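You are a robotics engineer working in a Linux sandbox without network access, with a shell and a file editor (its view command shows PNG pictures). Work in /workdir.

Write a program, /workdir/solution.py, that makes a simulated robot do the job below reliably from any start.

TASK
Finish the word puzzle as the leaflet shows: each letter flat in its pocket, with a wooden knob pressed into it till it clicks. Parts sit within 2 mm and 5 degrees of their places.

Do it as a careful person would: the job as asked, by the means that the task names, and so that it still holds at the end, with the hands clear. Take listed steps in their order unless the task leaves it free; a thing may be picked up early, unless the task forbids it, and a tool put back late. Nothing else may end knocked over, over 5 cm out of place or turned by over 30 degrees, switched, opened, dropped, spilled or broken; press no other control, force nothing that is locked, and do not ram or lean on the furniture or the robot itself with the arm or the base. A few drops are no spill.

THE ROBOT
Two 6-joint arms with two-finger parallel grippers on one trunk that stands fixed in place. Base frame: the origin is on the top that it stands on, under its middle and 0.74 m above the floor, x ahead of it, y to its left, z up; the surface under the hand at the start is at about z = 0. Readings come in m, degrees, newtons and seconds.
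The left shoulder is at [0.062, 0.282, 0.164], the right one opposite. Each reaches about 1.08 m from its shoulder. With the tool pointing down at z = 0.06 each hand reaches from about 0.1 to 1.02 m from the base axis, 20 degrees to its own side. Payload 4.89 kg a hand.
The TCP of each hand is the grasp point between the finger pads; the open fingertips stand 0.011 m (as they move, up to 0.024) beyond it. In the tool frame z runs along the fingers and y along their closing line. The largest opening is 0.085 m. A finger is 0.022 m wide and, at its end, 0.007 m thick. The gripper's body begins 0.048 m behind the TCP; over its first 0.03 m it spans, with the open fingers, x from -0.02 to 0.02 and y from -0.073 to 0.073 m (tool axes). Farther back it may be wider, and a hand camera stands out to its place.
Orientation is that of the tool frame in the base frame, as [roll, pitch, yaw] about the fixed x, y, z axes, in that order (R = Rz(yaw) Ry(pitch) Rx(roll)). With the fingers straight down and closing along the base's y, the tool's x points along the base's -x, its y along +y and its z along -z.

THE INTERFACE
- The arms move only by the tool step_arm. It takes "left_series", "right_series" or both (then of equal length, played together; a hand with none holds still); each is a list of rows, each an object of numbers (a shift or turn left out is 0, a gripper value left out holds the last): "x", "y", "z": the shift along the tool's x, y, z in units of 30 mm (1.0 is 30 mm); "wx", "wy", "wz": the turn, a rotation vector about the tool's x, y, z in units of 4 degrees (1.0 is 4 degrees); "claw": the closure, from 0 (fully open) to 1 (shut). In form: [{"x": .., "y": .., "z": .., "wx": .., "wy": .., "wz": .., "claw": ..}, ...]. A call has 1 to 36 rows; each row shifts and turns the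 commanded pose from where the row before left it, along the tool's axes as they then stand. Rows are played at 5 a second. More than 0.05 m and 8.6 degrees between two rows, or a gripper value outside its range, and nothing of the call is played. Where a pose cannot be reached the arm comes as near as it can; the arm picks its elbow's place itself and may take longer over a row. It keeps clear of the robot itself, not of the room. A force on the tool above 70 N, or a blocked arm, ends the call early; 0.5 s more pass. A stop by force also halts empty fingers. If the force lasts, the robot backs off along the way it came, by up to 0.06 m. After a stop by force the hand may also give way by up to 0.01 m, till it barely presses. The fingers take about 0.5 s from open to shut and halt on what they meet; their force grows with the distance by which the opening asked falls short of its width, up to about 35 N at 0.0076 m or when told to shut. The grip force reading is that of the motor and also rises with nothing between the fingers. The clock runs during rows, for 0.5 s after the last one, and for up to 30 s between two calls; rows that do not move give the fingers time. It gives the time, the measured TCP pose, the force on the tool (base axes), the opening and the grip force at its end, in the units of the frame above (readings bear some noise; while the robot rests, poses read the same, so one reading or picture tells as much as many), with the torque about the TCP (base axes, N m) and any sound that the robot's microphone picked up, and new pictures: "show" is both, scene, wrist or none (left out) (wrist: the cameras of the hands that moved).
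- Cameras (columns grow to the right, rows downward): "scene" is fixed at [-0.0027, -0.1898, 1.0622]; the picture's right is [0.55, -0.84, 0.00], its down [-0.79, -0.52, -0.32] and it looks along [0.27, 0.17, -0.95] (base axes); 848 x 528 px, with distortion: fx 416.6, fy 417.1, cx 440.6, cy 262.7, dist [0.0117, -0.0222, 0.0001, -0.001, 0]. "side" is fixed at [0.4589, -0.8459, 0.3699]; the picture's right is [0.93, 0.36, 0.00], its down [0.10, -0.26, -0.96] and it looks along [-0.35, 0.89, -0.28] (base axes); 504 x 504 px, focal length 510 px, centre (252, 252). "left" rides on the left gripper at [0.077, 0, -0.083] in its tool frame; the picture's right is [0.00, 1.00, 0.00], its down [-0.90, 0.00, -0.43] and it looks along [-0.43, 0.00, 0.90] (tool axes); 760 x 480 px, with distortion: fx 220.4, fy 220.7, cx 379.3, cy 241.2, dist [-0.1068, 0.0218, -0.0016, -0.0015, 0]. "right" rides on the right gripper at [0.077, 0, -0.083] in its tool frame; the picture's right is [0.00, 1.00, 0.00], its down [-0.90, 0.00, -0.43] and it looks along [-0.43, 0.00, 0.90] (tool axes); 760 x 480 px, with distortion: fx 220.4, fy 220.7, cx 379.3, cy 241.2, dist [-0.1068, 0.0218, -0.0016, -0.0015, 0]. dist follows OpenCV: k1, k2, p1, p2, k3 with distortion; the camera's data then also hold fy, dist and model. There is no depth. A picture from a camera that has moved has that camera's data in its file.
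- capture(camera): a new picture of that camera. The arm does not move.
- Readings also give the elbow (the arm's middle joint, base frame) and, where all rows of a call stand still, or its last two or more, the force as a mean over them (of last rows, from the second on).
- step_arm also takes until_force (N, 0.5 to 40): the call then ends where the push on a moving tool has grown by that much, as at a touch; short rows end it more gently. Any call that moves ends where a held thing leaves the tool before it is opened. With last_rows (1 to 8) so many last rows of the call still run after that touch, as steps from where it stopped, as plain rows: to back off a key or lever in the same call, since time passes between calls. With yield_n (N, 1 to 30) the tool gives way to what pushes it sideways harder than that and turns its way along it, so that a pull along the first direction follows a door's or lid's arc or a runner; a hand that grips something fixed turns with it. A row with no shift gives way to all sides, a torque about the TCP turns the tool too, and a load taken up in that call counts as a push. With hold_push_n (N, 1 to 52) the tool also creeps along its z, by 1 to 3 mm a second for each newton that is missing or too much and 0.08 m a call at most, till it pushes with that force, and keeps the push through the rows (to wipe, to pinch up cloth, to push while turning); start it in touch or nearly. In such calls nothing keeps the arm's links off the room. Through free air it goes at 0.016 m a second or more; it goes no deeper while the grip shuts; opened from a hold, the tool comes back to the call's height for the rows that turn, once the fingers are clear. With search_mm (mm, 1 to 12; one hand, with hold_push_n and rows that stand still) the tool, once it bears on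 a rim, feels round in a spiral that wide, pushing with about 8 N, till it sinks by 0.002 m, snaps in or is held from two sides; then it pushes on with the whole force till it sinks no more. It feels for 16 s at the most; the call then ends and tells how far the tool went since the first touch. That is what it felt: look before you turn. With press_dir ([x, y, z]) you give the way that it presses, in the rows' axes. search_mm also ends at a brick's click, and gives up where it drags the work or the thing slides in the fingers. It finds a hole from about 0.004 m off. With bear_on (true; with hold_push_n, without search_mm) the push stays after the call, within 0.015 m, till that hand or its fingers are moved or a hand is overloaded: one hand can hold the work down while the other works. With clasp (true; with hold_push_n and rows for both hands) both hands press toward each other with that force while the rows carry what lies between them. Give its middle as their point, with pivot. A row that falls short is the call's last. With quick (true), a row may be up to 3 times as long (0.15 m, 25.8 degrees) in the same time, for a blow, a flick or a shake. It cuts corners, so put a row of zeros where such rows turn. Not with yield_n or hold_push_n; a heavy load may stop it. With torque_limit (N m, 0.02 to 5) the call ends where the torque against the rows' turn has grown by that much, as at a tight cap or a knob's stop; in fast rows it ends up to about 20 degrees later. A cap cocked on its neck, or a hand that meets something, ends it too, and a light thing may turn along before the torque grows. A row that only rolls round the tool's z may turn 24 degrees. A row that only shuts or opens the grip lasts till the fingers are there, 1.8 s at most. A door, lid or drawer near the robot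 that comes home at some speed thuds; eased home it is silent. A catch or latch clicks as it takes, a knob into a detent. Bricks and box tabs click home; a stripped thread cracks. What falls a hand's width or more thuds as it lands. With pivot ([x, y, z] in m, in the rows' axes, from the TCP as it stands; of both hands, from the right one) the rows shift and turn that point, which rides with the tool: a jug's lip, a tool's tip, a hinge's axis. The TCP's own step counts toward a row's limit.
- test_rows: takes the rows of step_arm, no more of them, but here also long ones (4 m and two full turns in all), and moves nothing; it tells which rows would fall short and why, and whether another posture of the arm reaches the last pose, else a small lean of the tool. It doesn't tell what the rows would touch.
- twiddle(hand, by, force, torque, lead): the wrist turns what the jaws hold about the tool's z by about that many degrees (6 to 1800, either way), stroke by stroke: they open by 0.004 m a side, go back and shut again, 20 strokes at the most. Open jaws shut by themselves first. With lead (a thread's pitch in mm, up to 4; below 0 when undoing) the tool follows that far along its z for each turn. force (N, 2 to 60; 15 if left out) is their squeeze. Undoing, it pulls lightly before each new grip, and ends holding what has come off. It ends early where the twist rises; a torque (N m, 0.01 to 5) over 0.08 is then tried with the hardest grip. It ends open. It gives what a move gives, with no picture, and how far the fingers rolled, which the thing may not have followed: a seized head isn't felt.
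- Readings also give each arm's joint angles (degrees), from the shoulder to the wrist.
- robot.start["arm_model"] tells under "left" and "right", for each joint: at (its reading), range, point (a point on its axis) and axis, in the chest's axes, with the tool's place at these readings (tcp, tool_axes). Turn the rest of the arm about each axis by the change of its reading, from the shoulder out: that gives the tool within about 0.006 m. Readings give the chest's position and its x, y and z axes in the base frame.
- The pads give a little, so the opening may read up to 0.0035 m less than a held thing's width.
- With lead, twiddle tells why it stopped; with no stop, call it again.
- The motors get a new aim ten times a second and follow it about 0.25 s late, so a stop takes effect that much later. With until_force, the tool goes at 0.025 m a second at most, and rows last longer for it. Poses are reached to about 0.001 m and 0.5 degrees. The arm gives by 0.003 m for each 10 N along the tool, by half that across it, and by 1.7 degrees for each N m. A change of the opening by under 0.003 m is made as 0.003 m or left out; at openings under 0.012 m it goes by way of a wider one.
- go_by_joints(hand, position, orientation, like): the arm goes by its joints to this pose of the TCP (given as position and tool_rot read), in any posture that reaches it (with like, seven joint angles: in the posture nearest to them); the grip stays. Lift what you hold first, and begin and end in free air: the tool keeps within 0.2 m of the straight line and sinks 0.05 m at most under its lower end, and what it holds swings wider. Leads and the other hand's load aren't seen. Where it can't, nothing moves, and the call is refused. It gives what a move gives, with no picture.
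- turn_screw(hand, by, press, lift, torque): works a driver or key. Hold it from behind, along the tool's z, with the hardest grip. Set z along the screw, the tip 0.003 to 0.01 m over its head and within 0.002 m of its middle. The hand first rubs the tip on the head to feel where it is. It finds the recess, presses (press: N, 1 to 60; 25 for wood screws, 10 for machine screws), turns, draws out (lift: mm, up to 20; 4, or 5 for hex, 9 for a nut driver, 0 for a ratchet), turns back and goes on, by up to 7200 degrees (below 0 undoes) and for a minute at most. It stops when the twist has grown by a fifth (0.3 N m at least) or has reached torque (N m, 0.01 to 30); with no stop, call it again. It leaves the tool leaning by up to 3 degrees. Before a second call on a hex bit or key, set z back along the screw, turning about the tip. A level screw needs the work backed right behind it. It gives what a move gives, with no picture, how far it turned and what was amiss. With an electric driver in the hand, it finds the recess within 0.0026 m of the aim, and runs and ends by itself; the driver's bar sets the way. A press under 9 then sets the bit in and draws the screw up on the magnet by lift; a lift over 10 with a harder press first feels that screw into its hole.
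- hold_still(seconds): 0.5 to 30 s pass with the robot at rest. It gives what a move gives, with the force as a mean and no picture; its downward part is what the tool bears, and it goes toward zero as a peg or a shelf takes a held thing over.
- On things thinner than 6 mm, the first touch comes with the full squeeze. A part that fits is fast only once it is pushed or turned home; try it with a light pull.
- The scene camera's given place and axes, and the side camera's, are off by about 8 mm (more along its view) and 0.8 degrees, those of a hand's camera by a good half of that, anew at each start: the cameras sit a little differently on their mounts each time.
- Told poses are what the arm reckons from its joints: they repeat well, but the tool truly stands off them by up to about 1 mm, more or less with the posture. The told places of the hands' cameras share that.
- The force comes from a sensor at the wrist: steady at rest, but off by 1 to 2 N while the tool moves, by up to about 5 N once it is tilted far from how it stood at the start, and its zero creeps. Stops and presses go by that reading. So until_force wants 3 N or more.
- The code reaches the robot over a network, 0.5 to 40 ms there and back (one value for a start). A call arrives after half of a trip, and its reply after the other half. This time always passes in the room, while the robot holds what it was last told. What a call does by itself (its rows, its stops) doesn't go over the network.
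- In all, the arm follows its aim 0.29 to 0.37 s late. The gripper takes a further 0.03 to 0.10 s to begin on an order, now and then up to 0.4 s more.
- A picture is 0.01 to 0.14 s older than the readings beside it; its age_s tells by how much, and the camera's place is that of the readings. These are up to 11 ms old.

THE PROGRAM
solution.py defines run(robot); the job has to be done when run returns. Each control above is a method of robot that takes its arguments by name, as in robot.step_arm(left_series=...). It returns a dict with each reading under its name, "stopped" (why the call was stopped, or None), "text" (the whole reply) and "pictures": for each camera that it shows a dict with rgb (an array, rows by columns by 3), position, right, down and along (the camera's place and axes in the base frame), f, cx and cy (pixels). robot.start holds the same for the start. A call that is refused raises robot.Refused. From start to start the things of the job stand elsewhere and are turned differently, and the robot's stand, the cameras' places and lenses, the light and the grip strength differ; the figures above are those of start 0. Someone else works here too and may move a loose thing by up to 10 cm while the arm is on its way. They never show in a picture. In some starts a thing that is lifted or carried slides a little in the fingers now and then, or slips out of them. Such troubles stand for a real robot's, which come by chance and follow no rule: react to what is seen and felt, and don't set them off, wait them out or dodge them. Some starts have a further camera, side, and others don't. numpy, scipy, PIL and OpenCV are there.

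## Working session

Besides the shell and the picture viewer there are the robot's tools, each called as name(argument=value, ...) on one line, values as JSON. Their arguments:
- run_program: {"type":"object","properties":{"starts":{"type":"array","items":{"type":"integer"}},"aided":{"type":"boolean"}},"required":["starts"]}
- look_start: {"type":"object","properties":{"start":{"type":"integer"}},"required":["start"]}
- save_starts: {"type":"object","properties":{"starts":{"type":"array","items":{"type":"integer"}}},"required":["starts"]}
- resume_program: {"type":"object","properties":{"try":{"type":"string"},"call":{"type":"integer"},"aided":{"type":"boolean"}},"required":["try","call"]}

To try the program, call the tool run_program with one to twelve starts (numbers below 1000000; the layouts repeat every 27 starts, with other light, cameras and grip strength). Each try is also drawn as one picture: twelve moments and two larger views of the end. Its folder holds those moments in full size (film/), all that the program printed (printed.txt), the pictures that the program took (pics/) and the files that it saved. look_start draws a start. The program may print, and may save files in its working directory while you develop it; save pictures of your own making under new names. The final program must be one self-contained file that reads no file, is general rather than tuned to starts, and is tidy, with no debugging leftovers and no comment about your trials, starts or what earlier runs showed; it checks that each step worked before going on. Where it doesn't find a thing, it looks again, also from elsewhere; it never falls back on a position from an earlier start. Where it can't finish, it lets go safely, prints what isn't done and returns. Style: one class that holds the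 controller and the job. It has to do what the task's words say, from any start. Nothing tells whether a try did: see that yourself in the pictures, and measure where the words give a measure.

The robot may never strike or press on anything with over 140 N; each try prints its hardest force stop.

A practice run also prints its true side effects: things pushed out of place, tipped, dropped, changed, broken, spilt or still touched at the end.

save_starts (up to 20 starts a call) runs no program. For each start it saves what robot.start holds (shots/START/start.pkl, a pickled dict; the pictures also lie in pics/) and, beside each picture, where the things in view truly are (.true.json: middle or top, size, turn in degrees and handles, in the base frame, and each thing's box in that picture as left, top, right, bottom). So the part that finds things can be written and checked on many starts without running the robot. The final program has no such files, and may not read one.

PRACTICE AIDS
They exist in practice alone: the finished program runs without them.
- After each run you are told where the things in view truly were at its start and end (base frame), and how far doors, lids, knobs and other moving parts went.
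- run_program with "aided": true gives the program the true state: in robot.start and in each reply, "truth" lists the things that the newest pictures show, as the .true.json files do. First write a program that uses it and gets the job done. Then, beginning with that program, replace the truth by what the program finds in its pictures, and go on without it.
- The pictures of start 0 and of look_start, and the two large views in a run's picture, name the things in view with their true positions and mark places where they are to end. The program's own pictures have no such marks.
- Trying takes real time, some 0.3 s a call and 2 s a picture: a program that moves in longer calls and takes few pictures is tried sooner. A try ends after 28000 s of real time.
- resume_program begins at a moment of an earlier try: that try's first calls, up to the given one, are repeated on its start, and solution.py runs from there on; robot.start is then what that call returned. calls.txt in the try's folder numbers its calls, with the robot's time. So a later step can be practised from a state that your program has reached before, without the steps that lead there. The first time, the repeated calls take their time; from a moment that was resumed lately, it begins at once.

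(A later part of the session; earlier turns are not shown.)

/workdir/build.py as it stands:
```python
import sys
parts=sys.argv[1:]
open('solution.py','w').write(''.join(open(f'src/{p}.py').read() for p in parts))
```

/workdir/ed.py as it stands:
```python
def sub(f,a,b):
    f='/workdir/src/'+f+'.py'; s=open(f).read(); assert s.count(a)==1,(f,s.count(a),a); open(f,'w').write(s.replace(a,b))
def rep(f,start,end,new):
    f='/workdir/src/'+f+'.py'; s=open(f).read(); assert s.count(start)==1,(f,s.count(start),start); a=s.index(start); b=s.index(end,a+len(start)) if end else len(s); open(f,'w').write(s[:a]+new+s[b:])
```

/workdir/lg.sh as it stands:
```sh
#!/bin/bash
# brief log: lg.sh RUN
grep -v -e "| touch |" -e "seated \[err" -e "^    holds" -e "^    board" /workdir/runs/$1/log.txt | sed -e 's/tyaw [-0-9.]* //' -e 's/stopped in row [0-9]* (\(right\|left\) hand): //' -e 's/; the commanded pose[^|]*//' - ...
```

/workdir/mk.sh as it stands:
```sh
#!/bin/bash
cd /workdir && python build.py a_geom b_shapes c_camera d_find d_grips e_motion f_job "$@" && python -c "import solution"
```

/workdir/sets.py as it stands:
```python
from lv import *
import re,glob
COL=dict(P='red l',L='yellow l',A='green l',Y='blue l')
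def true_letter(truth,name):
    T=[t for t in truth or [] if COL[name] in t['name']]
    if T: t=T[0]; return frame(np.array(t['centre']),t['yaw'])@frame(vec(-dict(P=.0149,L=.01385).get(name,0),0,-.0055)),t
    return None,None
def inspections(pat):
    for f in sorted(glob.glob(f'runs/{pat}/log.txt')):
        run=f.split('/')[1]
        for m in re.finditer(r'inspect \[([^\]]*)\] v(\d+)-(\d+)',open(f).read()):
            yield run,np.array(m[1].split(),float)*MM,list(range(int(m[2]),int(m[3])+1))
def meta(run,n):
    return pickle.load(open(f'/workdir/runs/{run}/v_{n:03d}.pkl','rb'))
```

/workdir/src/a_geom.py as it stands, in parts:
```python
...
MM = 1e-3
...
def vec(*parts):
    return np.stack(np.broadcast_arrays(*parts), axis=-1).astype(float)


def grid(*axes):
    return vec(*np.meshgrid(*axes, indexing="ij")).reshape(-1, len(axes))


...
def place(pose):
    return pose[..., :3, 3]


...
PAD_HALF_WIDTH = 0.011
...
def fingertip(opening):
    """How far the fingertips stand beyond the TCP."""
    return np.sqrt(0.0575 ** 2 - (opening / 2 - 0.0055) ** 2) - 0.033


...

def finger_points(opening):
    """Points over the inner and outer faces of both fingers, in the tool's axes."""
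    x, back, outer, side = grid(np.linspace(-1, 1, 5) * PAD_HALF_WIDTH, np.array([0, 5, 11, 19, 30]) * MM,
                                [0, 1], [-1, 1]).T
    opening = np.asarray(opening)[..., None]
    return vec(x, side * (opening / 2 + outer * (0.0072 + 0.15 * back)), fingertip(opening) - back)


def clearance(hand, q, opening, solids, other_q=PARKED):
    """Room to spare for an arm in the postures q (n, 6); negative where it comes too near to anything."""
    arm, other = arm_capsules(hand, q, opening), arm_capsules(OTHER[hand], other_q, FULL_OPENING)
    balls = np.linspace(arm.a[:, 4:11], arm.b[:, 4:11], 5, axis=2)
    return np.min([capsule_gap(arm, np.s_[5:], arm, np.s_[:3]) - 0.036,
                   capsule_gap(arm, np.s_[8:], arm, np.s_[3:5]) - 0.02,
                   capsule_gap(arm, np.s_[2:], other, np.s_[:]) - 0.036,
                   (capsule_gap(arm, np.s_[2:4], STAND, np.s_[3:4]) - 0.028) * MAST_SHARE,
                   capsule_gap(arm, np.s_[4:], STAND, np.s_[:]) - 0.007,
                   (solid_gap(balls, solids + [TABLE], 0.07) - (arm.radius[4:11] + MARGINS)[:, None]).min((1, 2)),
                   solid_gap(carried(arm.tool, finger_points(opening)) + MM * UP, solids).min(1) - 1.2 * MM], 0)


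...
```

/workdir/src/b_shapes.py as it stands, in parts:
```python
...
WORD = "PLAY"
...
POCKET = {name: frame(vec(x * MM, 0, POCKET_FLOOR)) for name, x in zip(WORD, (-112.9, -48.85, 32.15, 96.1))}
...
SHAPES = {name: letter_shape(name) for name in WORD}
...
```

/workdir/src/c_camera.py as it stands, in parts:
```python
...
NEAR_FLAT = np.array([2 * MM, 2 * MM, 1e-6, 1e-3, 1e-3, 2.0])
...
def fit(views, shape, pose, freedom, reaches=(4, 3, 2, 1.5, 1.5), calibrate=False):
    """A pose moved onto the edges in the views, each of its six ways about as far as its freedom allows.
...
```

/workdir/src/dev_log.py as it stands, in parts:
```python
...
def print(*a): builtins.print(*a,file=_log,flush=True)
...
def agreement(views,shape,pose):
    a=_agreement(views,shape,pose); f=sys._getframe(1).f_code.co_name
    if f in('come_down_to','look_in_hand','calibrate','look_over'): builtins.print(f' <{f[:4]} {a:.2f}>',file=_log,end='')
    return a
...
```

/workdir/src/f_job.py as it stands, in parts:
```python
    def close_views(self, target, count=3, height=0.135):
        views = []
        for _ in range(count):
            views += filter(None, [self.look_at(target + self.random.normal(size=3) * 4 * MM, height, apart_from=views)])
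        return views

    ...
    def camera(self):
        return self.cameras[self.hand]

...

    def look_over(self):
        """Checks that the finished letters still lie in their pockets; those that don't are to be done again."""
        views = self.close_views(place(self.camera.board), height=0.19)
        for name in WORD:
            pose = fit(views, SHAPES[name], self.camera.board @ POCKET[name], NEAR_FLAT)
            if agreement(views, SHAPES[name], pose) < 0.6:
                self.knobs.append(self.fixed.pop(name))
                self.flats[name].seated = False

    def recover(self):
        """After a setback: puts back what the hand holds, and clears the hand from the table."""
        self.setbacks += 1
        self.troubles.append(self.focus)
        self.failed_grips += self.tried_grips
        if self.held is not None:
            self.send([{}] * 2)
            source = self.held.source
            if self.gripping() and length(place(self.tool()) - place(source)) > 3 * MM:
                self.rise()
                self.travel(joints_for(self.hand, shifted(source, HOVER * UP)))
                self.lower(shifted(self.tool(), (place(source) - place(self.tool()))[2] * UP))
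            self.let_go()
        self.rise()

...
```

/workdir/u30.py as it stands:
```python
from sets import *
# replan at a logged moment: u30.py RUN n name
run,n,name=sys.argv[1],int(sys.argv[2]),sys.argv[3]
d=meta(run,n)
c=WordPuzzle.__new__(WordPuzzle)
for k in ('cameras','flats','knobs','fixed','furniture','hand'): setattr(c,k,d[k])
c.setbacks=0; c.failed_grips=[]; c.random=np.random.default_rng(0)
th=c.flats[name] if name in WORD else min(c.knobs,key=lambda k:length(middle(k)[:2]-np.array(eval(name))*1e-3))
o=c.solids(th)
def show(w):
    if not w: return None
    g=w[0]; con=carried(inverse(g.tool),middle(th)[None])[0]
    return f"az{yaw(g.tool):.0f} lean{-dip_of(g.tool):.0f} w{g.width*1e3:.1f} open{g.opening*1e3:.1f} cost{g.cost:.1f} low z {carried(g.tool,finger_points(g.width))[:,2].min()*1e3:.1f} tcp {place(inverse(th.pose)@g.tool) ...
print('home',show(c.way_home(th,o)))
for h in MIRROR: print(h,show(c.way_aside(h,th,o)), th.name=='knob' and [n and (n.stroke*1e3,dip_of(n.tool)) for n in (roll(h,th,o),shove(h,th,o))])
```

```bash
cd /workdir && python - <<'E'
from ed import *
rep('a_geom','def finger_points(opening):','def clearance','''def finger_points(opening):
    """Points over the inner and outer faces of both fingers, with the ribs behind their pads, in the tool's axes."""
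    x, back, outer, side = grid(np.linspace(-1, 1, 5) * PAD_HALF_WIDTH, np.array([0, 6, 11, 19, 30]) * MM,
                                [0, 1], [-1, 1]).T
    thickness = np.where((np.abs(x) < 8 * MM) & (back > 0), 0.0117, 0.0072 + 0.15 * back)
    opening = np.asarray(opening)[..., None]
    return vec(x, side * (opening / 2 + outer * thickness), fingertip(opening) - back)


''')
rep('f_job','    def look_over(self):','    def recover','''    def look_over(self):
        """Checks that the finished letters still lie in their pockets; those that don't are to be done again."""
        def shown_at(home, name, views):
            return views and agreement(views, SHAPES[name], fit(views, SHAPES[name], home, NEAR_FLAT)) > 0.6

        overview = self.close_views(place(self.camera.board), height=0.19)
        for name in WORD:
            home = self.camera.board @ POCKET[name]
            if not (shown_at(home, name, overview) or shown_at(home, name, self.close_views(place(home)))):
                self.knobs.append(self.fixed.pop(name))
                self.flats[name].seated = False

''')
E
./mk.sh dev_log; python u30.py 038_start147 72 378,90;  python u30.py 038_start146 56 300,100; python u51.py | head -14; ./lg.sh 038_start146 170 | sed -n '/PRESSED A/,$p' | head -50
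```

```text
home None
right az6 lean0 w28.3 open40.3 cost3.7 low z 1.0 tcp [ 6.81  0.   17.89] [(array([32.,  0., -0.]), np.float64(-0.0)), (array([19.41, 56.77, -0.  ]), np.float64(-14.999999999999998))]
left az-174 lean0 w28.3 open40.3 cost3.7 low z 1.0 tcp [ 6.81  0.   17.89] [(array([32.,  0., -0.]), np.float64(-0.0)), (array([19.41, 56.77, -0.  ]), np.float64(-14.999999999999998))]
home az0 lean45 w15.0 open27.0 cost9.1 low z 1.0 tcp [-10.03   0.    19.08]
right az0 lean0 w15.0 open27.0 cost0.6 low z 1.0 tcp [ 4.    0.   18.47] [(array([ 22.63, -22.63,  -0.  ]), np.float64(-0.0)), (array([ 15.53, -57.96,  -0.  ]), np.float64(-14.999999999999998))]
left az0 lean0 w15.0 open27.0 cost0.6 low z 1.0 tcp [ 4.    0.   18.47] [(array([ 22.63, -22.63,  -0.  ]), np.float64(-0.0)), (array([ 15.53, -57.96,  -0.  ]), np.float64(-14.999999999999998))]
975
038_start147 76 knob 52 7.9 -2.3 -1.8
038_start147 104 knob 52 7.4 -1.9 -1.5
038_start147 100 knob 52 8.0 -1.8 -1.3
038_start146 56 knob 45 0.3 -1.7 -1.0
023_start39 66 knob 52 -0.4 -1.5 -1.0
022_start12 61 knob 52 0.9 -1.2 -0.7
038_start147 72 knob 52 8.2 -1.2 -0.7
038_start147 108 knob 52 7.7 -1.0 -0.5
030_start129 61 knob 52 0.9 0.5 1.4
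020_start6 87 knob 0 -0.1 2.2 1.6
022_start16 42 knob 52 0.1 0.6 1.8
038_start146 22 knob 38 0.2 1.4 1.9
025_start124 33 knob 52 -0.2 1.3 1.9
PRESSED A True 591.8
inspect [ 216.9 -131.9 5.5] v81-83 t596.9
 A(215.7,78.8,5.0 y-89.9 d-0.0 r0.0) seated 
 Y(218.7,-136.9,-0.0 y26.5 d-0.0 r-0.0) 
take right Y(218.7,-136.9,-0.0 y26.5 d-0.0 r-0.0) az-64 lean0 w15.5 open27.5 cost0.4 v84
 <come 0.99> lower short -0.4 take
 <look 0.90> <look 0.92> in hand v85 w15.6 [-1. 0.7 0. -0.5 -0. -0.3] Y(217.7,16.1,55.1 y-90.0 d-0.0 r-0.6) 
 lower short 3.8 lay_in
inspect [221. 15.4 12.4] v86-88 t625.9
 Y(216.7,14.6,5.0 y-89.4 d-0.0 r0.0) seated 
inspect [ 82.7 630.9 7. ] v89-89 t631.4
 Y(216.7,14.6,5.0 y-89.4 d-0.0 r0.0) seated 
scan 8 P(215.5,223.5,5.0 y-88.9 d-0.0 r0.0) L(215.8,160.3,5.0 y-89.4 d-0.0 r0.0) A(215.7,78.8,5.0 y-89.9 d-0.0 r0.0) Y(216.7,14.6,5.0 y-89.4 d-0.0 r0.0) block(336.2,111.3
inspect [305.1 189. 7.2] v98-100 t661.9
 Y(216.7,14.6,5.0 y-89.4 d-0.0 r0.0) seated 
 knob(303.2,183.3,7.9 y80.7 d7.4) 
take right knob(303.2,183.3,7.9 y80.7 d7.4) az-9 lean0 w28.3 open40.3 cost4.0 v101
 <come 0.61> lower short 0.4 take
 lower short 4.1 set_down
inspect [380. 270.8 6.4] v102-104 t695.4
 knob(379.4,263.4,8.3 y88.7 d6.4) 
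take right knob(379.4,263.4,8.3 y88.7 d6.4) az89 lean45 w15.0 open27.0 cost4.4 v105
 <come 1.00> lower short 0.2 take
 <look 0.85> <look 0.73> in hand v106 w14.4 [-0.4 -0. -0. 0. 0.1 -0.4] knob(216.5,14.6,89.5 y5.4 d89.6) 
 lower short 5.5 stand_in
 lower short 3.5 stand_in
 send hold_push_n=8 | | [211.5 32.3 48.8] w14.4 [ 0.1 -1.6 6.9]
inspect [221.9 14.6 10.5] v107-109 t738.2
 Y(216.4,14.8,5.0 y-89.7 d0.0 r0.0) seated 
 knob(205.6,27.1,19.0 y43.7 d4.3) 
take right knob(205.6,27.1,19.0 y43.7 d4.3) az44 lean0 w15.0 open27.0 cost4.2 v110
 <come 0.59> lower short -0.1 take
 send | the held thing left the tool| [205.5 26.8 80.2] w0.0 [-0.3 0.2 0.5]
Setback at the Y: a part has slipped out.
inspect [210.9 32. 40. ] v111-113 t770.4
 Y(217.2,13.3,5.0 y-89.6 d0.0 r0.0) seated 
 knob(208.2,43.4,18.9 y-135.4 d7.8) 
take right knob(208.2,43.4,18.9 y-135.4 d7.8) az-135 lean0 w15.0 open27.0 cost4.3 v114
 <come 0.91> lower short -0.4 take
 lower short 3.4 set_down
inspect [350. -59.7 6.5] v115-117 t805.3
 knob(352.6,-54.5,8.2 y-115.6 d7.5) 
take right knob(352.6,-54.5,8.2 y-115.6 d7.5) az-116 lean52 w15.0 open27.0 cost3.2 v118
 <come 1.00> lower short 0.5 take
 <look 0.71> <look 0.95> in hand v119 w14.9 [ 2.5 -1. -0.4 -0. 1.9 1.3] knob(216.4,12.3,87.4 y170.0 d87.5) 
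 lower short 4.6 stand_in
 lower short 4.7 stand_in
 lower short 3.8 stand_in
 send hold_push_n=8 | | [228.5 22.3 53.4] w14.9 [-0.7 -1.7 6.5]
inspect [222.3 13.4 10.5] v120-122 t856.0
```

```bash
cd /workdir && cat > u52.py <<'E'
import re,glob,os,numpy as np
R=[]
for d in sorted(glob.glob('runs/0[23]*_start*')):
    if not os.path.exists(d+'/log.txt') or int(d[5:8]) not in (22,23,25,30,38): continue
    L=open(d+'/log.txt').read().split('\n')
    for i,l in enumerate(L):
        if 'hold_push_n=8' in l and 'stand_in' in L[i-1]:
            j=i
            while not L[j].startswith('take'): j-=1
            pecks=[float(re.search(r'short (-?[\d.]+)',x)[1]) for x in L[j:i] if 'stand_in' in x]
            inh=[x for x in L[j:i] if 'in hand' in x][-1]; b=[x for x in L[j:i] if x.strip().startswith('board')][-1]
            nxt='\n'.join(L[i+1:i+7]); k=re.findall(r'knob\([-\d.]+,[-\d.]+,([-\d.]+) y[-\d.]+ d([-\d.]+)',nxt)
            st=[(float(z),float(dp)) for z,dp in k if float(dp)>55]
            v=[np.array([float(t) for t in s.split()]) for s in re.findall(r'\[([-\d. ]+)\]',l)]
            tb=np.array([float(t) for t in re.findall(r'\[([-\d. ]+)\]',b)[-1].split()])
            az=float(re.search(r'az(-?\d+)',b)[1]); ln=float(re.search(r'lean(-?\d+)',b)[1])
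            c,s=np.cos(np.radians(az)),np.sin(np.radians(az)); rot=lambda u:np.array([c*u[0]+s*u[1],-s*u[0]+c*u[1],u[2]])
            R.append((d[5:],len(st)>0,st[:1],pecks,rot(v[0]-tb).round(1),rot(v[-1]).round(1),ln,re.search(r'd([\d.]+)\)',inh)[1],re.search(r'lean(-?\d+)',L[j])[1],re.search(r' w([\d.]+)',l)[1]))
print(len(R),sum(not r[1] for r in R))
for r in R:
    if not r[1]: print(*r)
print('ok sample')
for r in R[::14]:
    if r[1]: print(*r)
z=np.array([r[2][0] for r in R if r[1]]); print(np.percentile(z,[5,25,50,75,95],axis=0))
E
python u52.py
```

```text
247 21
023_start26 False [] [6.4, 3.5] [-0.2 -0.3 -0.4] [-1.4 -0.2  7.1] -46.0 89.4 38 14.5
023_start26 False [] [5.4, 3.3] [ 0.7 -0.8 -1.5] [-1.4  1.   6.7] -31.0 89.4 52 14.5
023_start26 False [] [5.0, 3.6] [-0.2 -0.1 -1.2] [-0.4 -0.2  6.7] -29.0 87.5 52 14.5
023_start49 False [] [5.6, 4.7, 4.6, 3.0] [ 2.1 -0.1 -1.7] [-1.9 -1.   6.8] -32.0 89.2 52 14.5
025_start108 False [] [5.1, 3.9] [ 0.5 -0.1 -2. ] [1.  1.5 7. ] -31.0 89.2 52 14.4
025_start108 False [] [5.1, 3.3] [ 0.3  0.2 -1.8] [ 0.2 -2.1  7.3] -30.0 86.1 52 14.4
025_start108 False [] [5.8, 3.5] [ 0.1  0.  -0.8] [-2.3  1.2  6.9] -32.0 89.9 52 14.4
025_start108 False [] [5.3, 5.1, 3.4] [-1.5 -0.1 -1.5] [-0.9 -1.9  7.3] -31.0 89.3 52 14.4
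025_start108 False [] [5.8, 3.5] [ 0.1  0.1 -0.8] [-1.8  1.8  7. ] -38.0 89.3 45 14.4
025_start110 False [] [6.1, 3.8] [ 0.6 -0.1 -0.3] [1.1 2.7 7.1] -31.0 89.5 52 14.9
025_start110 False [] [5.4, 4.8, 3.6] [-1.5 -0.2 -1.1] [0.5 2.  7. ] -29.0 86.0 52 14.4
025_start110 False [] [5.8, 3.8] [ 0.4 -0.2 -1. ] [-1.4  2.   6.8] -46.0 89.2 38 14.4
025_start112 False [] [6.2, 3.7] [ 0.5 -0.2 -0.6] [-0.3 -0.7  7.7] -39.0 89.9 45 14.4
030_start131 False [] [6.1, 3.9] [-0.  -0.2 -0.4] [-1.4  0.4  6. ] -31.0 89.4 52 14.3
030_start134 False [] [4.9, 4.7, 4.2, 4.8, -0.3] [ -1.1   1.4 -13.5] [ 1.8 -0.9  5.5] -30.0 88.3 52 0.0
030_start137 False [] [7.1, 4.4, 4.0] [-1.6  0.2  1. ] [-0.2 -0.4  6.7] -38.0 88.2 45 14.5
030_start142 False [] [6.3, 3.8] [ 0.8  0.6 -0.1] [1.3 0.6 7.2] -38.0 87.1 45 14.7
030_start142 False [] [5.9, 3.5] [ 0.4 -0.5 -0.8] [0.8 0.7 6.9] -45.0 88.4 38 14.7
038_start146 False [] [4.9, 3.5] [ 0.3 -0.4 -1.7] [-2.2 -0.5  6.6] -38.0 89.2 45 14.9
038_start146 False [] [5.5, 3.5] [ 0.3  0.1 -1.2] [-1.6  0.3  6.9] -38.0 89.6 45 14.4
038_start146 False [] [4.6, 4.7, 3.8] [-1.6 -0.2 -2.1] [-1.4 -1.1  6.5] -28.0 87.5 52 14.9
ok sample
022_start12 True [(37.2, 84.5)] [5.2, 3.5] [ 0.4  0.1 -2. ] [-1.2 -1.1  7. ] -26.0 83.5 52 14.4
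022_start16 True [(37.6, 86.9)] [5.1, 3.4] [ 0.3 -0.2 -1.6] [-0.1  2.   6.5] -30.0 89.9 52 14.3
022_start20 True [(37.7, 88.2)] [6.8, 3.0] [ 0.  -0.2 -0.6] [ 1.2 -2.2  6.7] -31.0 88.5 52 14.5
022_start23 True [(35.8, 88.0)] [5.8, 2.3] [ 0.7 -0.2 -2.4] [-1.1  0.4  6.9] -31.0 89.9 52 14.5
023_start24 True [(37.2, 84.9)] [5.9, 3.5] [ 0.9 -0.2 -1.1] [-3.5 -2.1  7.4] -31.0 89.8 52 14.8
023_start28 True [(37.9, 85.9)] [5.5, 3.5] [-0.5  0.9 -2.6] [ 0.9 -1.   6.7] -30.0 89.0 52 14.4
023_start46 True [(36.7, 84.6)] [6.3, 2.5] [ 0.4  0.  -1.7] [-1.2  3.1  7.2] -38.0 89.6 45 14.7
025_start115 True [(37.1, 84.4)] [6.3, 3.7] [-0.3 -0.1 -0.2] [-0.3 -1.5  6.4] -38.0 89.8 45 14.3
025_start124 True [(38.8, 84.8)] [5.6, 3.6] [ 1.1  0.1 -0.9] [-1.2 -0.8  6.6] -46.0 88.3 38 14.3
030_start128 True [(38.5, 83.3)] [5.8, 3.4] [ 0.2 -0.5 -1. ] [-0.1 -0.3  7.4] -36.0 87.1 45 14.5
030_start131 True [(40.4, 86.3)] [6.9, 5.0, 4.8, 3.9] [1.9 0.  0.2] [-1.8 -0.3  6.7] -44.0 87.8 38 14.3
030_start136 True [(38.0, 84.4)] [5.1, 3.6] [-0.4  0.3 -2.5] [ 0.5 -2.   6.9] -31.0 89.2 52 14.5
038_start138 True [(39.4, 89.7)] [6.0, 3.8] [ 0.5 -0.5 -0.3] [-0.1  2.2  6.8] -38.0 89.0 45 14.3
038_start141 True [(36.4, 88.7)] [5.9, 3.2] [ 0.2  0.9 -2.9] [ 1.5 -1.4  6.1] -38.0 89.5 45 14.3
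038_start146 True [(36.4, 85.6)] [5.4, 4.7, 3.0] [-1.2 -0.2 -2. ] [-1.3 -1.8  6.7] -41.0 79.9 38 14.4
038_start148 True [(37.2, 87.9)] [6.2, 3.5] [ 0.3  0.3 -0.7] [ 0.9 -0.9  7.4] -28.0 85.4 52 14.4
[[36.2   82.125]
 [37.    84.6  ]
 [37.7   86.2  ]
 [38.5   87.475]
 [39.85  89.075]]
```

```bash
cd /workdir; for r in 025_start108 025_start110 038_start146 023_start26 030_start142 038_start141 038_start139; do echo $r; grep -A8 "^press [PL]" runs/$r/log.txt | grep hold_push | sed -E 's/.*=([0-9]+) \|.*\| *(snap)? *\[ *[-0-9.]+ +[-0-9.]+ +([0-9.]+)\].*/\1:\3\2/' | tr '\n' ' '; echo; done
```

```text
025_start108
8:64.7 14:61.8snap 8:64.6 14:61.5snap 
025_start110
8:66.3 14:65.4 19:61.4snap 8:64.2 14:61.6snap 
038_start146
8:66.9 14:65.7 19:62.7snap 8:65.6 14:62.4snap 
023_start26
8:65.3 14:64.8 19:61.2snap 8:64.3 14:61.3snap 
030_start142
8:66.1     send hold_push_n=14 |  |  [158.9 173.4  65. ] w0.0 [ 1.4  1.1 12.9]     send hold_push_n=19 |  | snap [159.6 173.1  61. ] w0.0 [ 0.9  1.  16.7] 8:64.4 14:61.2snap 
038_start141
8:65.6 14:62.5snap 8:66.8 14:65.8 19:64.5 24:61.3snap 
038_start139
8:65.1     send hold_push_n=14 |  | snap [258.6 223.2  62. ] w0.0 [-2.6 -1.6 12.7] 8:65.9 14:65.2 19:61.5snap 
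```

```bash
cd /workdir && cat mk.sh && wc -l src/*.py && ls runs | tail -15
```

```text
#!/bin/bash
cd /workdir && python build.py a_geom b_shapes c_camera d_find d_grips e_motion f_job "$@" && python -c "import solution"
   305 src/a_geom.py
   194 src/b_shapes.py
   248 src/c_camera.py
   157 src/d_find.py
   150 src/d_grips.py
    51 src/dev_collect.py
    22 src/dev_collect2.py
    16 src/dev_flip.py
    81 src/dev_log.py
   206 src/e_motion.py
   484 src/f_job.py
  1914 total
035_start7
036_start7
037_start7
038_start138
038_start139
038_start140
038_start141
038_start143
038_start144
038_start145
038_start146
038_start147
038_start148
038_start149
038_start150
```

```bash
cd /workdir && ./mk.sh && wc solution.py && sed -n 1,420p solution.py
```

```text
 1744 11326 90618 solution.py
"""Finishes the PLAY word puzzle: each letter into its pocket, then a knob into it, as the leaflet orders."""
import itertools
from types import SimpleNamespace as Record

import cv2
import numpy as np
from scipy.spatial.transform import Rotation

MM = 1e-3
UP = np.array([0.0, 0.0, 1.0])


def altered(record, **changes):
    return Record(**{**vars(record), **changes})


# ---------------------------------------------------------------- geometry (m, degrees; poses are 4 x 4)

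def length(v):
    return np.linalg.norm(v, axis=-1)


def unit(v):
    return v / (length(v)[..., None] + 1e-12)


def dot(a, b):
    return np.sum(a * b, axis=-1)


def vec(*parts):
    return np.stack(np.broadcast_arrays(*parts), axis=-1).astype(float)


def grid(*axes):
    return vec(*np.meshgrid(*axes, indexing="ij")).reshape(-1, len(axes))


def wrap(angle):
    return (angle + 180.0) % 360.0 - 180.0


def heading(azimuth, dip=0.0):
    """Unit vector of an azimuth and a dip below the horizontal."""
    a, d = np.radians(azimuth), np.radians(dip)
    return vec(np.cos(a) * np.cos(d), np.sin(a) * np.cos(d), -np.sin(d))


def azimuth_of(v):
    return np.degrees(np.arctan2(v[..., 1], v[..., 0]))


def frame(origin, azimuth=0.0, dip=0.0):
    """Pose whose x has that azimuth and dip, and whose y is level."""
    return from_axes(origin, heading(azimuth, dip), heading(azimuth, dip - 90.0))


def tool_frame(origin, azimuth, lean=0.0):
    """Tool pose with the camera toward an azimuth; a positive lean points the fingers that way too."""
    return from_axes(origin, heading(azimuth, -lean), heading(azimuth, 90.0 - lean))


def from_axes(origin, x, z):
    origin, x, z = np.broadcast_arrays(origin, x, z)
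    pose = np.zeros(x.shape[:-1] + (4, 4))
    pose[..., :3, :] = np.stack([x, np.cross(z, x), z, origin], -1)
    pose[..., 3, 3] = 1.0
    return pose


def from_twist(twist):
    """Pose of a shift and a rotation vector."""
    turn = Rotation.from_rotvec(twist[3:], degrees=True).as_matrix()
    return from_axes(twist[:3], turn[:, 0], turn[:, 2])


def to_twist(pose):
    return np.r_[place(pose), Rotation.from_matrix(pose[:3, :3]).as_rotvec(degrees=True)]


def place(pose):
    return pose[..., :3, 3]


def yaw(pose):
    return azimuth_of(pose[..., :3, 0])


def dip_of(pose):
    return -np.degrees(np.arcsin(np.clip(pose[..., 2, 0], -1, 1)))


def shifted(pose, shift):
    return frame(shift) @ pose


def carried(pose, points):
    """Points (n, 3) given in a pose's own axes, in the axes that the pose is given in."""
    return points @ np.swapaxes(pose[..., :3, :3], -1, -2) + place(pose)[..., None, :]


inverse = np.linalg.inv


def segment_gap(a0, a1, b0, b1):
    """Least distance between the segments a0-a1 and b0-b1."""
    u, v, w = a1 - a0, b1 - b0, a0 - b0
    uu, vv, uv, uw, vw = dot(u, u) + 1e-12, dot(v, v) + 1e-12, dot(u, v), dot(u, w), dot(v, w)
    s = np.clip((uv * vw - vv * uw) / (uu * vv - uv * uv + 1e-14), 0, 1)
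    t = np.clip((uv * s + vw) / vv, 0, 1)
    s = np.clip((uv * t - uw) / uu, 0, 1)
    return length(w + s[..., None] * u - t[..., None] * v)


def sample(image, pixels, method=cv2.INTER_LINEAR):
    """An image's values at pixels (..., 2), given as (column, row)."""
    flat = np.float32(pixels).reshape(-1, 2)
    rows = np.resize(flat, (len(flat) // 256 + 1, 256, 2))
    values = cv2.remap(image, rows, None, method, borderMode=cv2.BORDER_REPLICATE)
    return values.reshape(-1, *image.shape[2:])[:len(flat)].reshape(pixels.shape[:-1] + image.shape[2:])


def signed_distance(mask):
    """By how many pixels each pixel lies outside a mask."""
    return cv2.distanceTransform(1 - mask, cv2.DIST_L2, 5) - cv2.distanceTransform(mask, cv2.DIST_L2, 5)


def outline_gap(shape, points):
    """How far outside a flat shape's outline points lie, given in its own axes."""
    return sample(shape.distance, points[..., 1::-1] / MM + len(shape.distance) // 2)


def solid(pose, half, rounding=0.0, shape=None):
    """A box of those half sizes, grown by a rounding; with a shape, only what lies within its outline."""
    return Record(pose=pose, half=np.array(half, float), rounding=rounding, shape=shape)


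def solid_gap(points, solids, reach=0.05):
    """Distance of points (..., 3) from the nearest solid, negative inside; exact up to the reach."""
    flat = points.reshape(-1, 3)
    gap = np.full(len(flat), reach)
    for body in solids:
        local = (flat - place(body.pose)) @ body.pose[:3, :3]
        out = np.abs(local) - body.half
        near = np.flatnonzero(np.maximum(np.maximum(out[:, 0], out[:, 1]), out[:, 2]) < body.rounding + reach)
        out = out[near] if body.shape is None else vec(outline_gap(body.shape, local[near]), out[near, 2])
        gap[near] = np.minimum(gap[near], length(np.maximum(out, 0)) + np.minimum(out.max(-1), 0) - body.rounding)
    return gap.reshape(points.shape[:-1])


def ground(points, solids, inset=0.0):
    """Height of the table, or of the flat things on it, under points."""
    height = np.zeros(points.shape[:-1])
    for body in solids:
        if body.shape is not None:
            over = outline_gap(body.shape, carried(inverse(body.pose), points)) < -inset
            height = np.maximum(height, over * (place(body.pose)[2] + body.half[2]))
    return height


# ---------------------------------------------------------------- the robot

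MIRROR = {"right": np.array([1.0, 1.0, 1.0]), "left": np.array([1.0, -1.0, 1.0])}
OTHER = {"right": "left", "left": "right"}
SHOULDER = np.array([0.06, -0.42, 0.164])
JOINT_LOW = np.array([-167.0, -92.0, 10.0, -62.0, 14.0, -171.0])
JOINT_HIGH = np.array([167.0, 109.0, 156.0, 269.0, 166.0, 171.0])
DRAWN_IN = np.array([0.0, -35.0, 100.0, 65.0, 90.0, 0.0])
PARKED = np.array([-165.0, -10.0, 90.0, 80.0, 90.0, 0.0])
FULL_OPENING = 0.0852
PAD_HALF_WIDTH = 0.011
CAMERA = np.array([0.077, 0.0, -0.083])
# The camera mast's foot, plate and pole, and the arms' flared feet, as capsules: both ends and a radius.
STAND = np.array([[0, 0, 0, 0, 0, 0.04, 0.05],
                  [-0.11, 0.018, 0.095, 0.058, 0.018, 0.095, 0.014], [-0.11, -0.018, 0.095, 0.058, -0.018, 0.095, 0.014],
                  [-0.02, 0, 0.11, -0.2, 0, 1.05, 0.03],
                  [0.06, 0.42, -0.02, 0.06, 0.42, 0.01, 0.083], [0.06, -0.42, -0.02, 0.06, -0.42, 0.01, 0.083]])
STAND = Record(a=STAND[:, :3], b=STAND[:, 3:6], radius=STAND[:, 6])
MARGINS = np.array([22, 22, 18, 6, 6, 5, 5]) * MM
# The robot's own limit for its elbow at the mast is known only roughly, so room to spare there counts for less.
MAST_SHARE = 0.15
JOINT_COST = np.array([0.02, 0.02, 0.02, 0.01, 0.01, 0.01])
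HOVER = 0.05
TABLE = solid(frame(-UP), [2.0, 2.0, 1.0])
MAST_FOOT = solid(frame(0.02 * UP), [0, 0, 0.02], STAND.radius[0])
TRAVEL_FLOOR = solid(frame(-UP), [2.0, 2.0, 1.043])
UNSURVEYED = solid(frame(vec(0.7, 0, 0)), [0.3, 1.0, 0.28])


def fingertip(opening):
    """How far the fingertips stand beyond the TCP."""
    return np.sqrt(0.0575 ** 2 - (opening / 2 - 0.0055) ** 2) - 0.033


def arm_chain(hand, q):
    """Points and directions along an arm for joint angles q (..., 6), in the base frame."""
    _, q2, q3, q4, q5, q6 = np.moveaxis(np.radians(q), -1, 0)[..., None]
    out, side = heading(q[..., 0]), heading(q[..., 0] + 90.0)
    upper = np.sin(q2) * out + np.cos(q2) * UP
    fore = np.sin(q2 + q3) * out + np.cos(q2 + q3) * UP
    link = np.cos(q2 + q3 - q4) * out - np.sin(q2 + q3 - q4) * UP
    z = np.cross(side, link) * np.sin(q5) + side * np.cos(q5)
    x = -link * np.cos(q6) - np.cross(z, link) * np.sin(q6)
    elbow = SHOULDER + 0.425 * upper
    wrist = elbow + 0.392 * fore
    tcp = wrist + 0.134 * side + 0.1 * link + 0.242 * z
    m = MIRROR[hand]
    return Record(shoulder=SHOULDER * m + 0 * out, elbow=elbow * m, wrist=wrist * m, side=side * m, upper=upper * m,
                  link=link * m, tool=from_axes(tcp * m, x * m, z * m))


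def joints_for(hand, tool):
    """Joint angles (..., 6) for tool poses, with the elbow up; NaN where out of reach or range."""
    m = MIRROR[hand]
    x, z = tool[..., :3, 0] * m, tool[..., :3, 2] * m
    w = place(tool) * m - 0.242 * z - SHOULDER
    with np.errstate(invalid="ignore", divide="ignore"):
        q1 = azimuth_of(w) - np.degrees(np.arcsin(0.134 / np.hypot(w[..., 0], w[..., 1])))
        out, side = heading(q1), heading(q1 + 90.0)
        link = unit(np.cross(z, side))
        w = w - 0.1 * link
        reach, rise = dot(w, out), w[..., 2]
        q3 = np.arccos((reach ** 2 + rise ** 2 - 0.425 ** 2 - 0.392 ** 2) / (2 * 0.425 * 0.392))
        q2 = np.arctan2(reach, rise) - np.arctan2(0.392 * np.sin(q3), 0.425 + 0.392 * np.cos(q3))
        q4 = q2 + q3 - np.arctan2(-link[..., 2], dot(link, out))
        q6 = np.arctan2(-dot(x, np.cross(z, link)), -dot(x, link))
        q = np.degrees(vec(np.radians(q1), q2, q3, q4, np.arccos(dot(z, side)), q6))
        q[..., 3] = wrap(q[..., 3] - 104.0) + 104.0
        return np.where(np.all((q >= JOINT_LOW) & (q <= JOINT_HIGH), -1, keepdims=True), q, np.nan)


def even_way(hand, ends):
    """Postures from one to another, along which the tool rises or sinks evenly."""
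    q = np.linspace(*ends, 7)
    tools = arm_chain(hand, q).tool
    heights = place(tools)[:, 2:]
    even = joints_for(hand, shifted(tools, (np.linspace(heights[0], heights[-1], 7) - heights) * UP))
    return np.where(np.isnan(even), q, even)


def arm_capsules(hand, q, opening):
    """An arm as capsules: foot, shoulder, upper arm, elbow, forearm, two wrist links, then the hand's parts."""
    c = arm_chain(hand, q)
    bend = c.wrist + 0.134 * c.side
    half = opening / 2

    def tool(*point):
        return carried(c.tool, vec(*point)[..., None, :])[..., 0, :]

    parts = [(c.shoulder - 0.12 * UP, c.shoulder + 0.019 * UP, 0.062),
             (c.shoulder + 0.038 * c.side, c.shoulder + 0.158 * c.side, 0.06),
             (c.shoulder + 0.138 * c.side, c.shoulder + 0.138 * c.side + 0.4 * c.upper, 0.05),
             (c.elbow + 0.027 * c.side, c.elbow + 0.147 * c.side, 0.055),
             (c.elbow + 0.007 * c.side, c.wrist + 0.007 * c.side, 0.038),
             (c.wrist - 0.013 * c.side, c.wrist + 0.127 * c.side, 0.04),
             (bend - 0.01 * c.link, bend + 0.11 * c.link, 0.04),
             (tool(0, 0, -0.262), tool(0, 0, -0.1), 0.04),
             (tool(0.082, -0.006, -0.094), tool(0.082, 0.006, -0.094), 0.024),
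             (tool(-0.04, 0, -0.11), tool(-0.04, 0, -0.083), 0.016),
             (tool(0, -0.036 - 0.4 * half, -0.062), tool(0, 0.036 + 0.4 * half, -0.062), 0.021),
             (tool(0, -0.032 - 0.5 * half, -0.032), tool(0, -0.004 - half, 0), 0.016),
             (tool(0, 0.032 + 0.5 * half, -0.032), tool(0, 0.004 + half, 0), 0.016)]
    return Record(a=np.stack([a for a, _, _ in parts], -2), b=np.stack([b for _, b, _ in parts], -2),
                  radius=np.array([radius for _, _, radius in parts]), tool=c.tool)


def capsule_gap(one, some, other, others):
    """Least gap between some capsules of one body and some of another."""
    gaps = segment_gap(one.a[..., some, None, :], one.b[..., some, None, :],
                       other.a[..., None, others, :], other.b[..., None, others, :])
    return (gaps - one.radius[some, None] - other.radius[others]).min((-1, -2))


def finger_points(opening):
    """Points over the inner and outer faces of both fingers, with the ribs behind their pads, in the tool's axes."""
    x, back, outer, side = grid(np.linspace(-1, 1, 5) * PAD_HALF_WIDTH, np.array([0, 6, 11, 19, 30]) * MM,
                                [0, 1], [-1, 1]).T
    thickness = np.where((np.abs(x) < 8 * MM) & (back > 0), 0.0117, 0.0072 + 0.15 * back)
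    opening = np.asarray(opening)[..., None]
    return vec(x, side * (opening / 2 + outer * thickness), fingertip(opening) - back)


def clearance(hand, q, opening, solids, other_q=PARKED):
    """Room to spare for an arm in the postures q (n, 6); negative where it comes too near to anything."""
    arm, other = arm_capsules(hand, q, opening), arm_capsules(OTHER[hand], other_q, FULL_OPENING)
    balls = np.linspace(arm.a[:, 4:11], arm.b[:, 4:11], 5, axis=2)
    return np.min([capsule_gap(arm, np.s_[5:], arm, np.s_[:3]) - 0.036,
                   capsule_gap(arm, np.s_[8:], arm, np.s_[3:5]) - 0.02,
                   capsule_gap(arm, np.s_[2:], other, np.s_[:]) - 0.036,
                   (capsule_gap(arm, np.s_[2:4], STAND, np.s_[3:4]) - 0.028) * MAST_SHARE,
                   capsule_gap(arm, np.s_[4:], STAND, np.s_[:]) - 0.007,
                   (solid_gap(balls, solids + [TABLE], 0.07) - (arm.radius[4:11] + MARGINS)[:, None]).min((1, 2)),
                   solid_gap(carried(arm.tool, finger_points(opening)) + MM * UP, solids).min(1) - 1.2 * MM], 0)


def room(hand, tools, opening, solids, lifts=(0.0, 0.012, HOVER)):
    """The least clearance on the way straight down to tool poses (n, 4, 4); negative too where out of reach."""
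    spare, opening = np.ones(len(tools)), np.broadcast_to(opening, len(tools))
    for lift in lifts:
        q = joints_for(hand, shifted(tools, lift * UP))
        spare[np.isnan(q[:, 0])] = -1.0
        free = spare > 0
        if free.any():
            spare[free] = np.minimum(spare[free], clearance(hand, q[free], opening[free], solids))
    return spare


# ---------------------------------------------------------------- the puzzle's parts

WORD = "PLAY"
LETTER_THICKNESS = 11 * MM
STROKE_RADIUS = 7.75 * MM
HOLE_RADIUS = 2.85 * MM
POCKET_RADIUS = 8.75 * MM
POCKET_FLOOR = 5 * MM
BOARD_TOP = 11.2 * MM
BOARD_HALF = np.array([0.145, 0.055])
BLOCK_HALF = np.array([0.095, 0.022, 0.0086])
BOX_HALVES = np.array([[0.065, 0.095, 0.0275], [0.075, 0.1, 0.05]])
LEAFLET_HALF = np.array([0.152, 0.21, 0.04])
LEAFLET_SLOPE = 60.0
BOWL = np.radians(np.linspace(90, -90, 13))
STROKES = {"P": [[(0, -24.75), (0, 24.75), *vec(12.7 + 17.1 * np.cos(BOWL), 7.9 + 16.85 * np.sin(BOWL)), (0, -9)]],
           "L": [[(0, 24.75), (0, -24.75), (27.7, -24.75)]],
           "A": [[(-20.85, -24.75), (0, 24.75), (20.85, -24.75)], [(-16.3, -14), (16.3, -14)]],
           "Y": [[(-17.85, 24.75), (0, -2.2), (17.85, 24.75)], [(0, -2.2), (0, -24.75)]]}
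STROKES = {name: [np.array(line) * MM for line in lines] for name, lines in STROKES.items()}
POCKET = {name: frame(vec(x * MM, 0, POCKET_FLOOR)) for name, x in zip(WORD, (-112.9, -48.85, 32.15, 96.1))}
HOLE = {name: vec(0, y * MM, LETTER_THICKNESS) for name, y in zip(WORD, (-5.9, -8.0, 14.1, -0.15))}
# A letter that has fallen may lie face down, which shows only in a lopsided one. From this dip it tips over.
FACE_UP, FACE_DOWN = np.eye(4), frame(LETTER_THICKNESS * UP, 0, 180)
LOPSIDED = "PL"
TIPPING_DIP = 65.0

# A knob's origin is the middle of its head and its x points to the peg: (x, radius) of head, neck and peg.
KNOB_PROFILE = [np.array(rings) * MM for rings in (
    [(-5.35, 4.7), (-3.3, 6.95), (-1.3, 7.8), (2, 7.9), (3.5, 7.4), (5.5, 6.4)],
    [(5.5, 6.28), (17.4, 6.25)], [(17.4, 3.2), (22, 3.05), (23.7, 1.8)])]
HEAD_RADIUS = 7.5 * MM
PEG_TIP = 23 * MM
PEG_ROOT = 17.2 * MM
HEAD_TOP = 5 * MM
LYING_DIP = 7.0
KNOB_RINGS = [np.concatenate([vec(x, *(r * heading(np.arange(0, 360, 15))[:, :2].T)) for x, r in rings])
              for rings in KNOB_PROFILE]
KNOB_POINTS = np.concatenate([vec(x, *(r * heading(np.arange(0, 360, 30))[:, :2].T)) for x, r in np.array(
    [(-5, 4.4), (-3, 6.7), (-1, 7.4), (2, 7.4), (5, 6), (9, 5.8), (13, 5.8), (17, 5.7), (20, 2.7), (23, 2.2)]) * MM])


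def stroke_outline(lines, radius, filled=False):
    """Closed outlines (n, 3) round strokes: anticlockwise outside, clockwise in holes."""
    pixel, middle = 0.1 * MM, np.array([1600, 700])
    canvas = np.zeros(2 * middle[::-1], np.uint8)
    cv2.polylines(canvas, [np.round(line / pixel + middle).astype(np.int32) for line in lines], False, 1)
    body = cv2.distanceTransform(1 - canvas, cv2.DIST_L2, cv2.DIST_MASK_PRECISE) <= radius / pixel + 0.5
    loops = cv2.findContours(body.astype(np.uint8), cv2.RETR_EXTERNAL if filled else cv2.RETR_LIST,
                             cv2.CHAIN_APPROX_NONE)[0]
    return [vec(*((loop[::-15, 0] - middle) * pixel).T, 0) for loop in loops]


def slab_outline(half, corner):
    return stroke_outline([np.array([[1, 1], [-1, 1], [-1, -1], [1, -1], [1, 1]]) * (half - corner)], corner, True)


def stencil(loops, angle, step, margin=0.0):
    """Outlines, turned by an angle and filled, as a grid of that step."""
    size = 2 * int((max(length(loop).max() for loop in loops) + margin) / step) + 5
    canvas = np.zeros((4 * size, 4 * size), np.float32)
    cv2.fillPoly(canvas, [np.round(carried(frame(0.0 * UP, angle), loop)[:, 1::-1] * 4 / step + 2 * size - 0.5)
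                          .astype(np.int32) for loop in loops], 1)
    return cv2.resize(canvas, (size, size), interpolation=cv2.INTER_AREA)


def flat_shape(colour, loops, top, wall=0.0, edged=np.s_[:]):
    """A flat thing: the outlines of its top face, its height, and how far its colour goes down its walls.

    Only the edged outlines are looked for in pictures.
    """
    inside = (cv2.resize(stencil(loops, 0, MM, 0.06), None, fx=3, fy=3) > 0.5).astype(np.uint8)
    return Record(colour=colour, loops=loops, top=top, wall=wall, lifted=False, points=np.concatenate(loops[edged]),
                  along=np.concatenate([unit(np.roll(loop, -1, 0) - np.roll(loop, 1, 0)) for loop in loops[edged]]),
                  distance=signed_distance(inside)[1::3, 1::3] * MM / 3)


def board_shape():
    pockets = [stroke_outline(STROKES[name], POCKET_RADIUS, True)[0][::-1] + place(POCKET[name]) * [1, 1, 0]
               for name in WORD]
    stars = [(corner + 5.5 * heading(np.arange(0, 360, 30))) * MM for corner in grid([-134, 134], [-43, 43], [0])]
    return flat_shape("wood", slab_outline(BOARD_HALF, 12.5 * MM) + pockets + stars, BOARD_TOP, edged=np.s_[:-4])


def letter_shape(name):
    hole = HOLE[name] * [1, 1, 0] + HOLE_RADIUS * heading(np.arange(360, 0, -30))
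    return flat_shape(name, stroke_outline(STROKES[name], STROKE_RADIUS) + [hole], LETTER_THICKNESS)


SHAPES = {name: letter_shape(name) for name in WORD}
SHAPES["knob"] = Record(colour="wood", loops=None, lifted=False)
SHAPES["block"] = flat_shape("brown", slab_outline(BLOCK_HALF[:2], 4 * MM), 2 * BLOCK_HALF[2], 2 * BLOCK_HALF[2])
SHAPES["board"] = board_shape()
SHAPES["base"] = flat_shape("wood", slab_outline(BOARD_HALF, 12.5 * MM), POCKET_FLOOR)
SHAPES["stops"] = flat_shape("grey", [slab_outline(np.array(half) * MM, MM)[0] + vec(*middle, 0) * side * MM for side in (-1, 1)
                                      for middle, half in (((0, 62), (35, 6)), ((152, 0), (6, 25)))], 9 * MM)


def flat_solid(name, pose):
    shape = SHAPES[name]
    return solid(pose @ frame(shape.top / 2 * UP), [*np.abs(shape.points[:, :2]).max(0), shape.top / 2], shape=shape)


def knob_solids(pose):
    return [solid(pose @ frame(vec(x, 0, 0) * MM), vec(half, 0, 0) * MM, radius * MM)
            for x, half, radius in ((0.5, 0.5, 7.5), (9, 4, 6.2), (19, 2, 3))]


def part(name, pose, rank=1.0):
    """A thing on the table. Its rank is below 1 till it has been seen closely; it is fresh till a hand has worked."""
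    return Record(name=name, pose=pose, rank=rank, fresh=False, seated=False)
```

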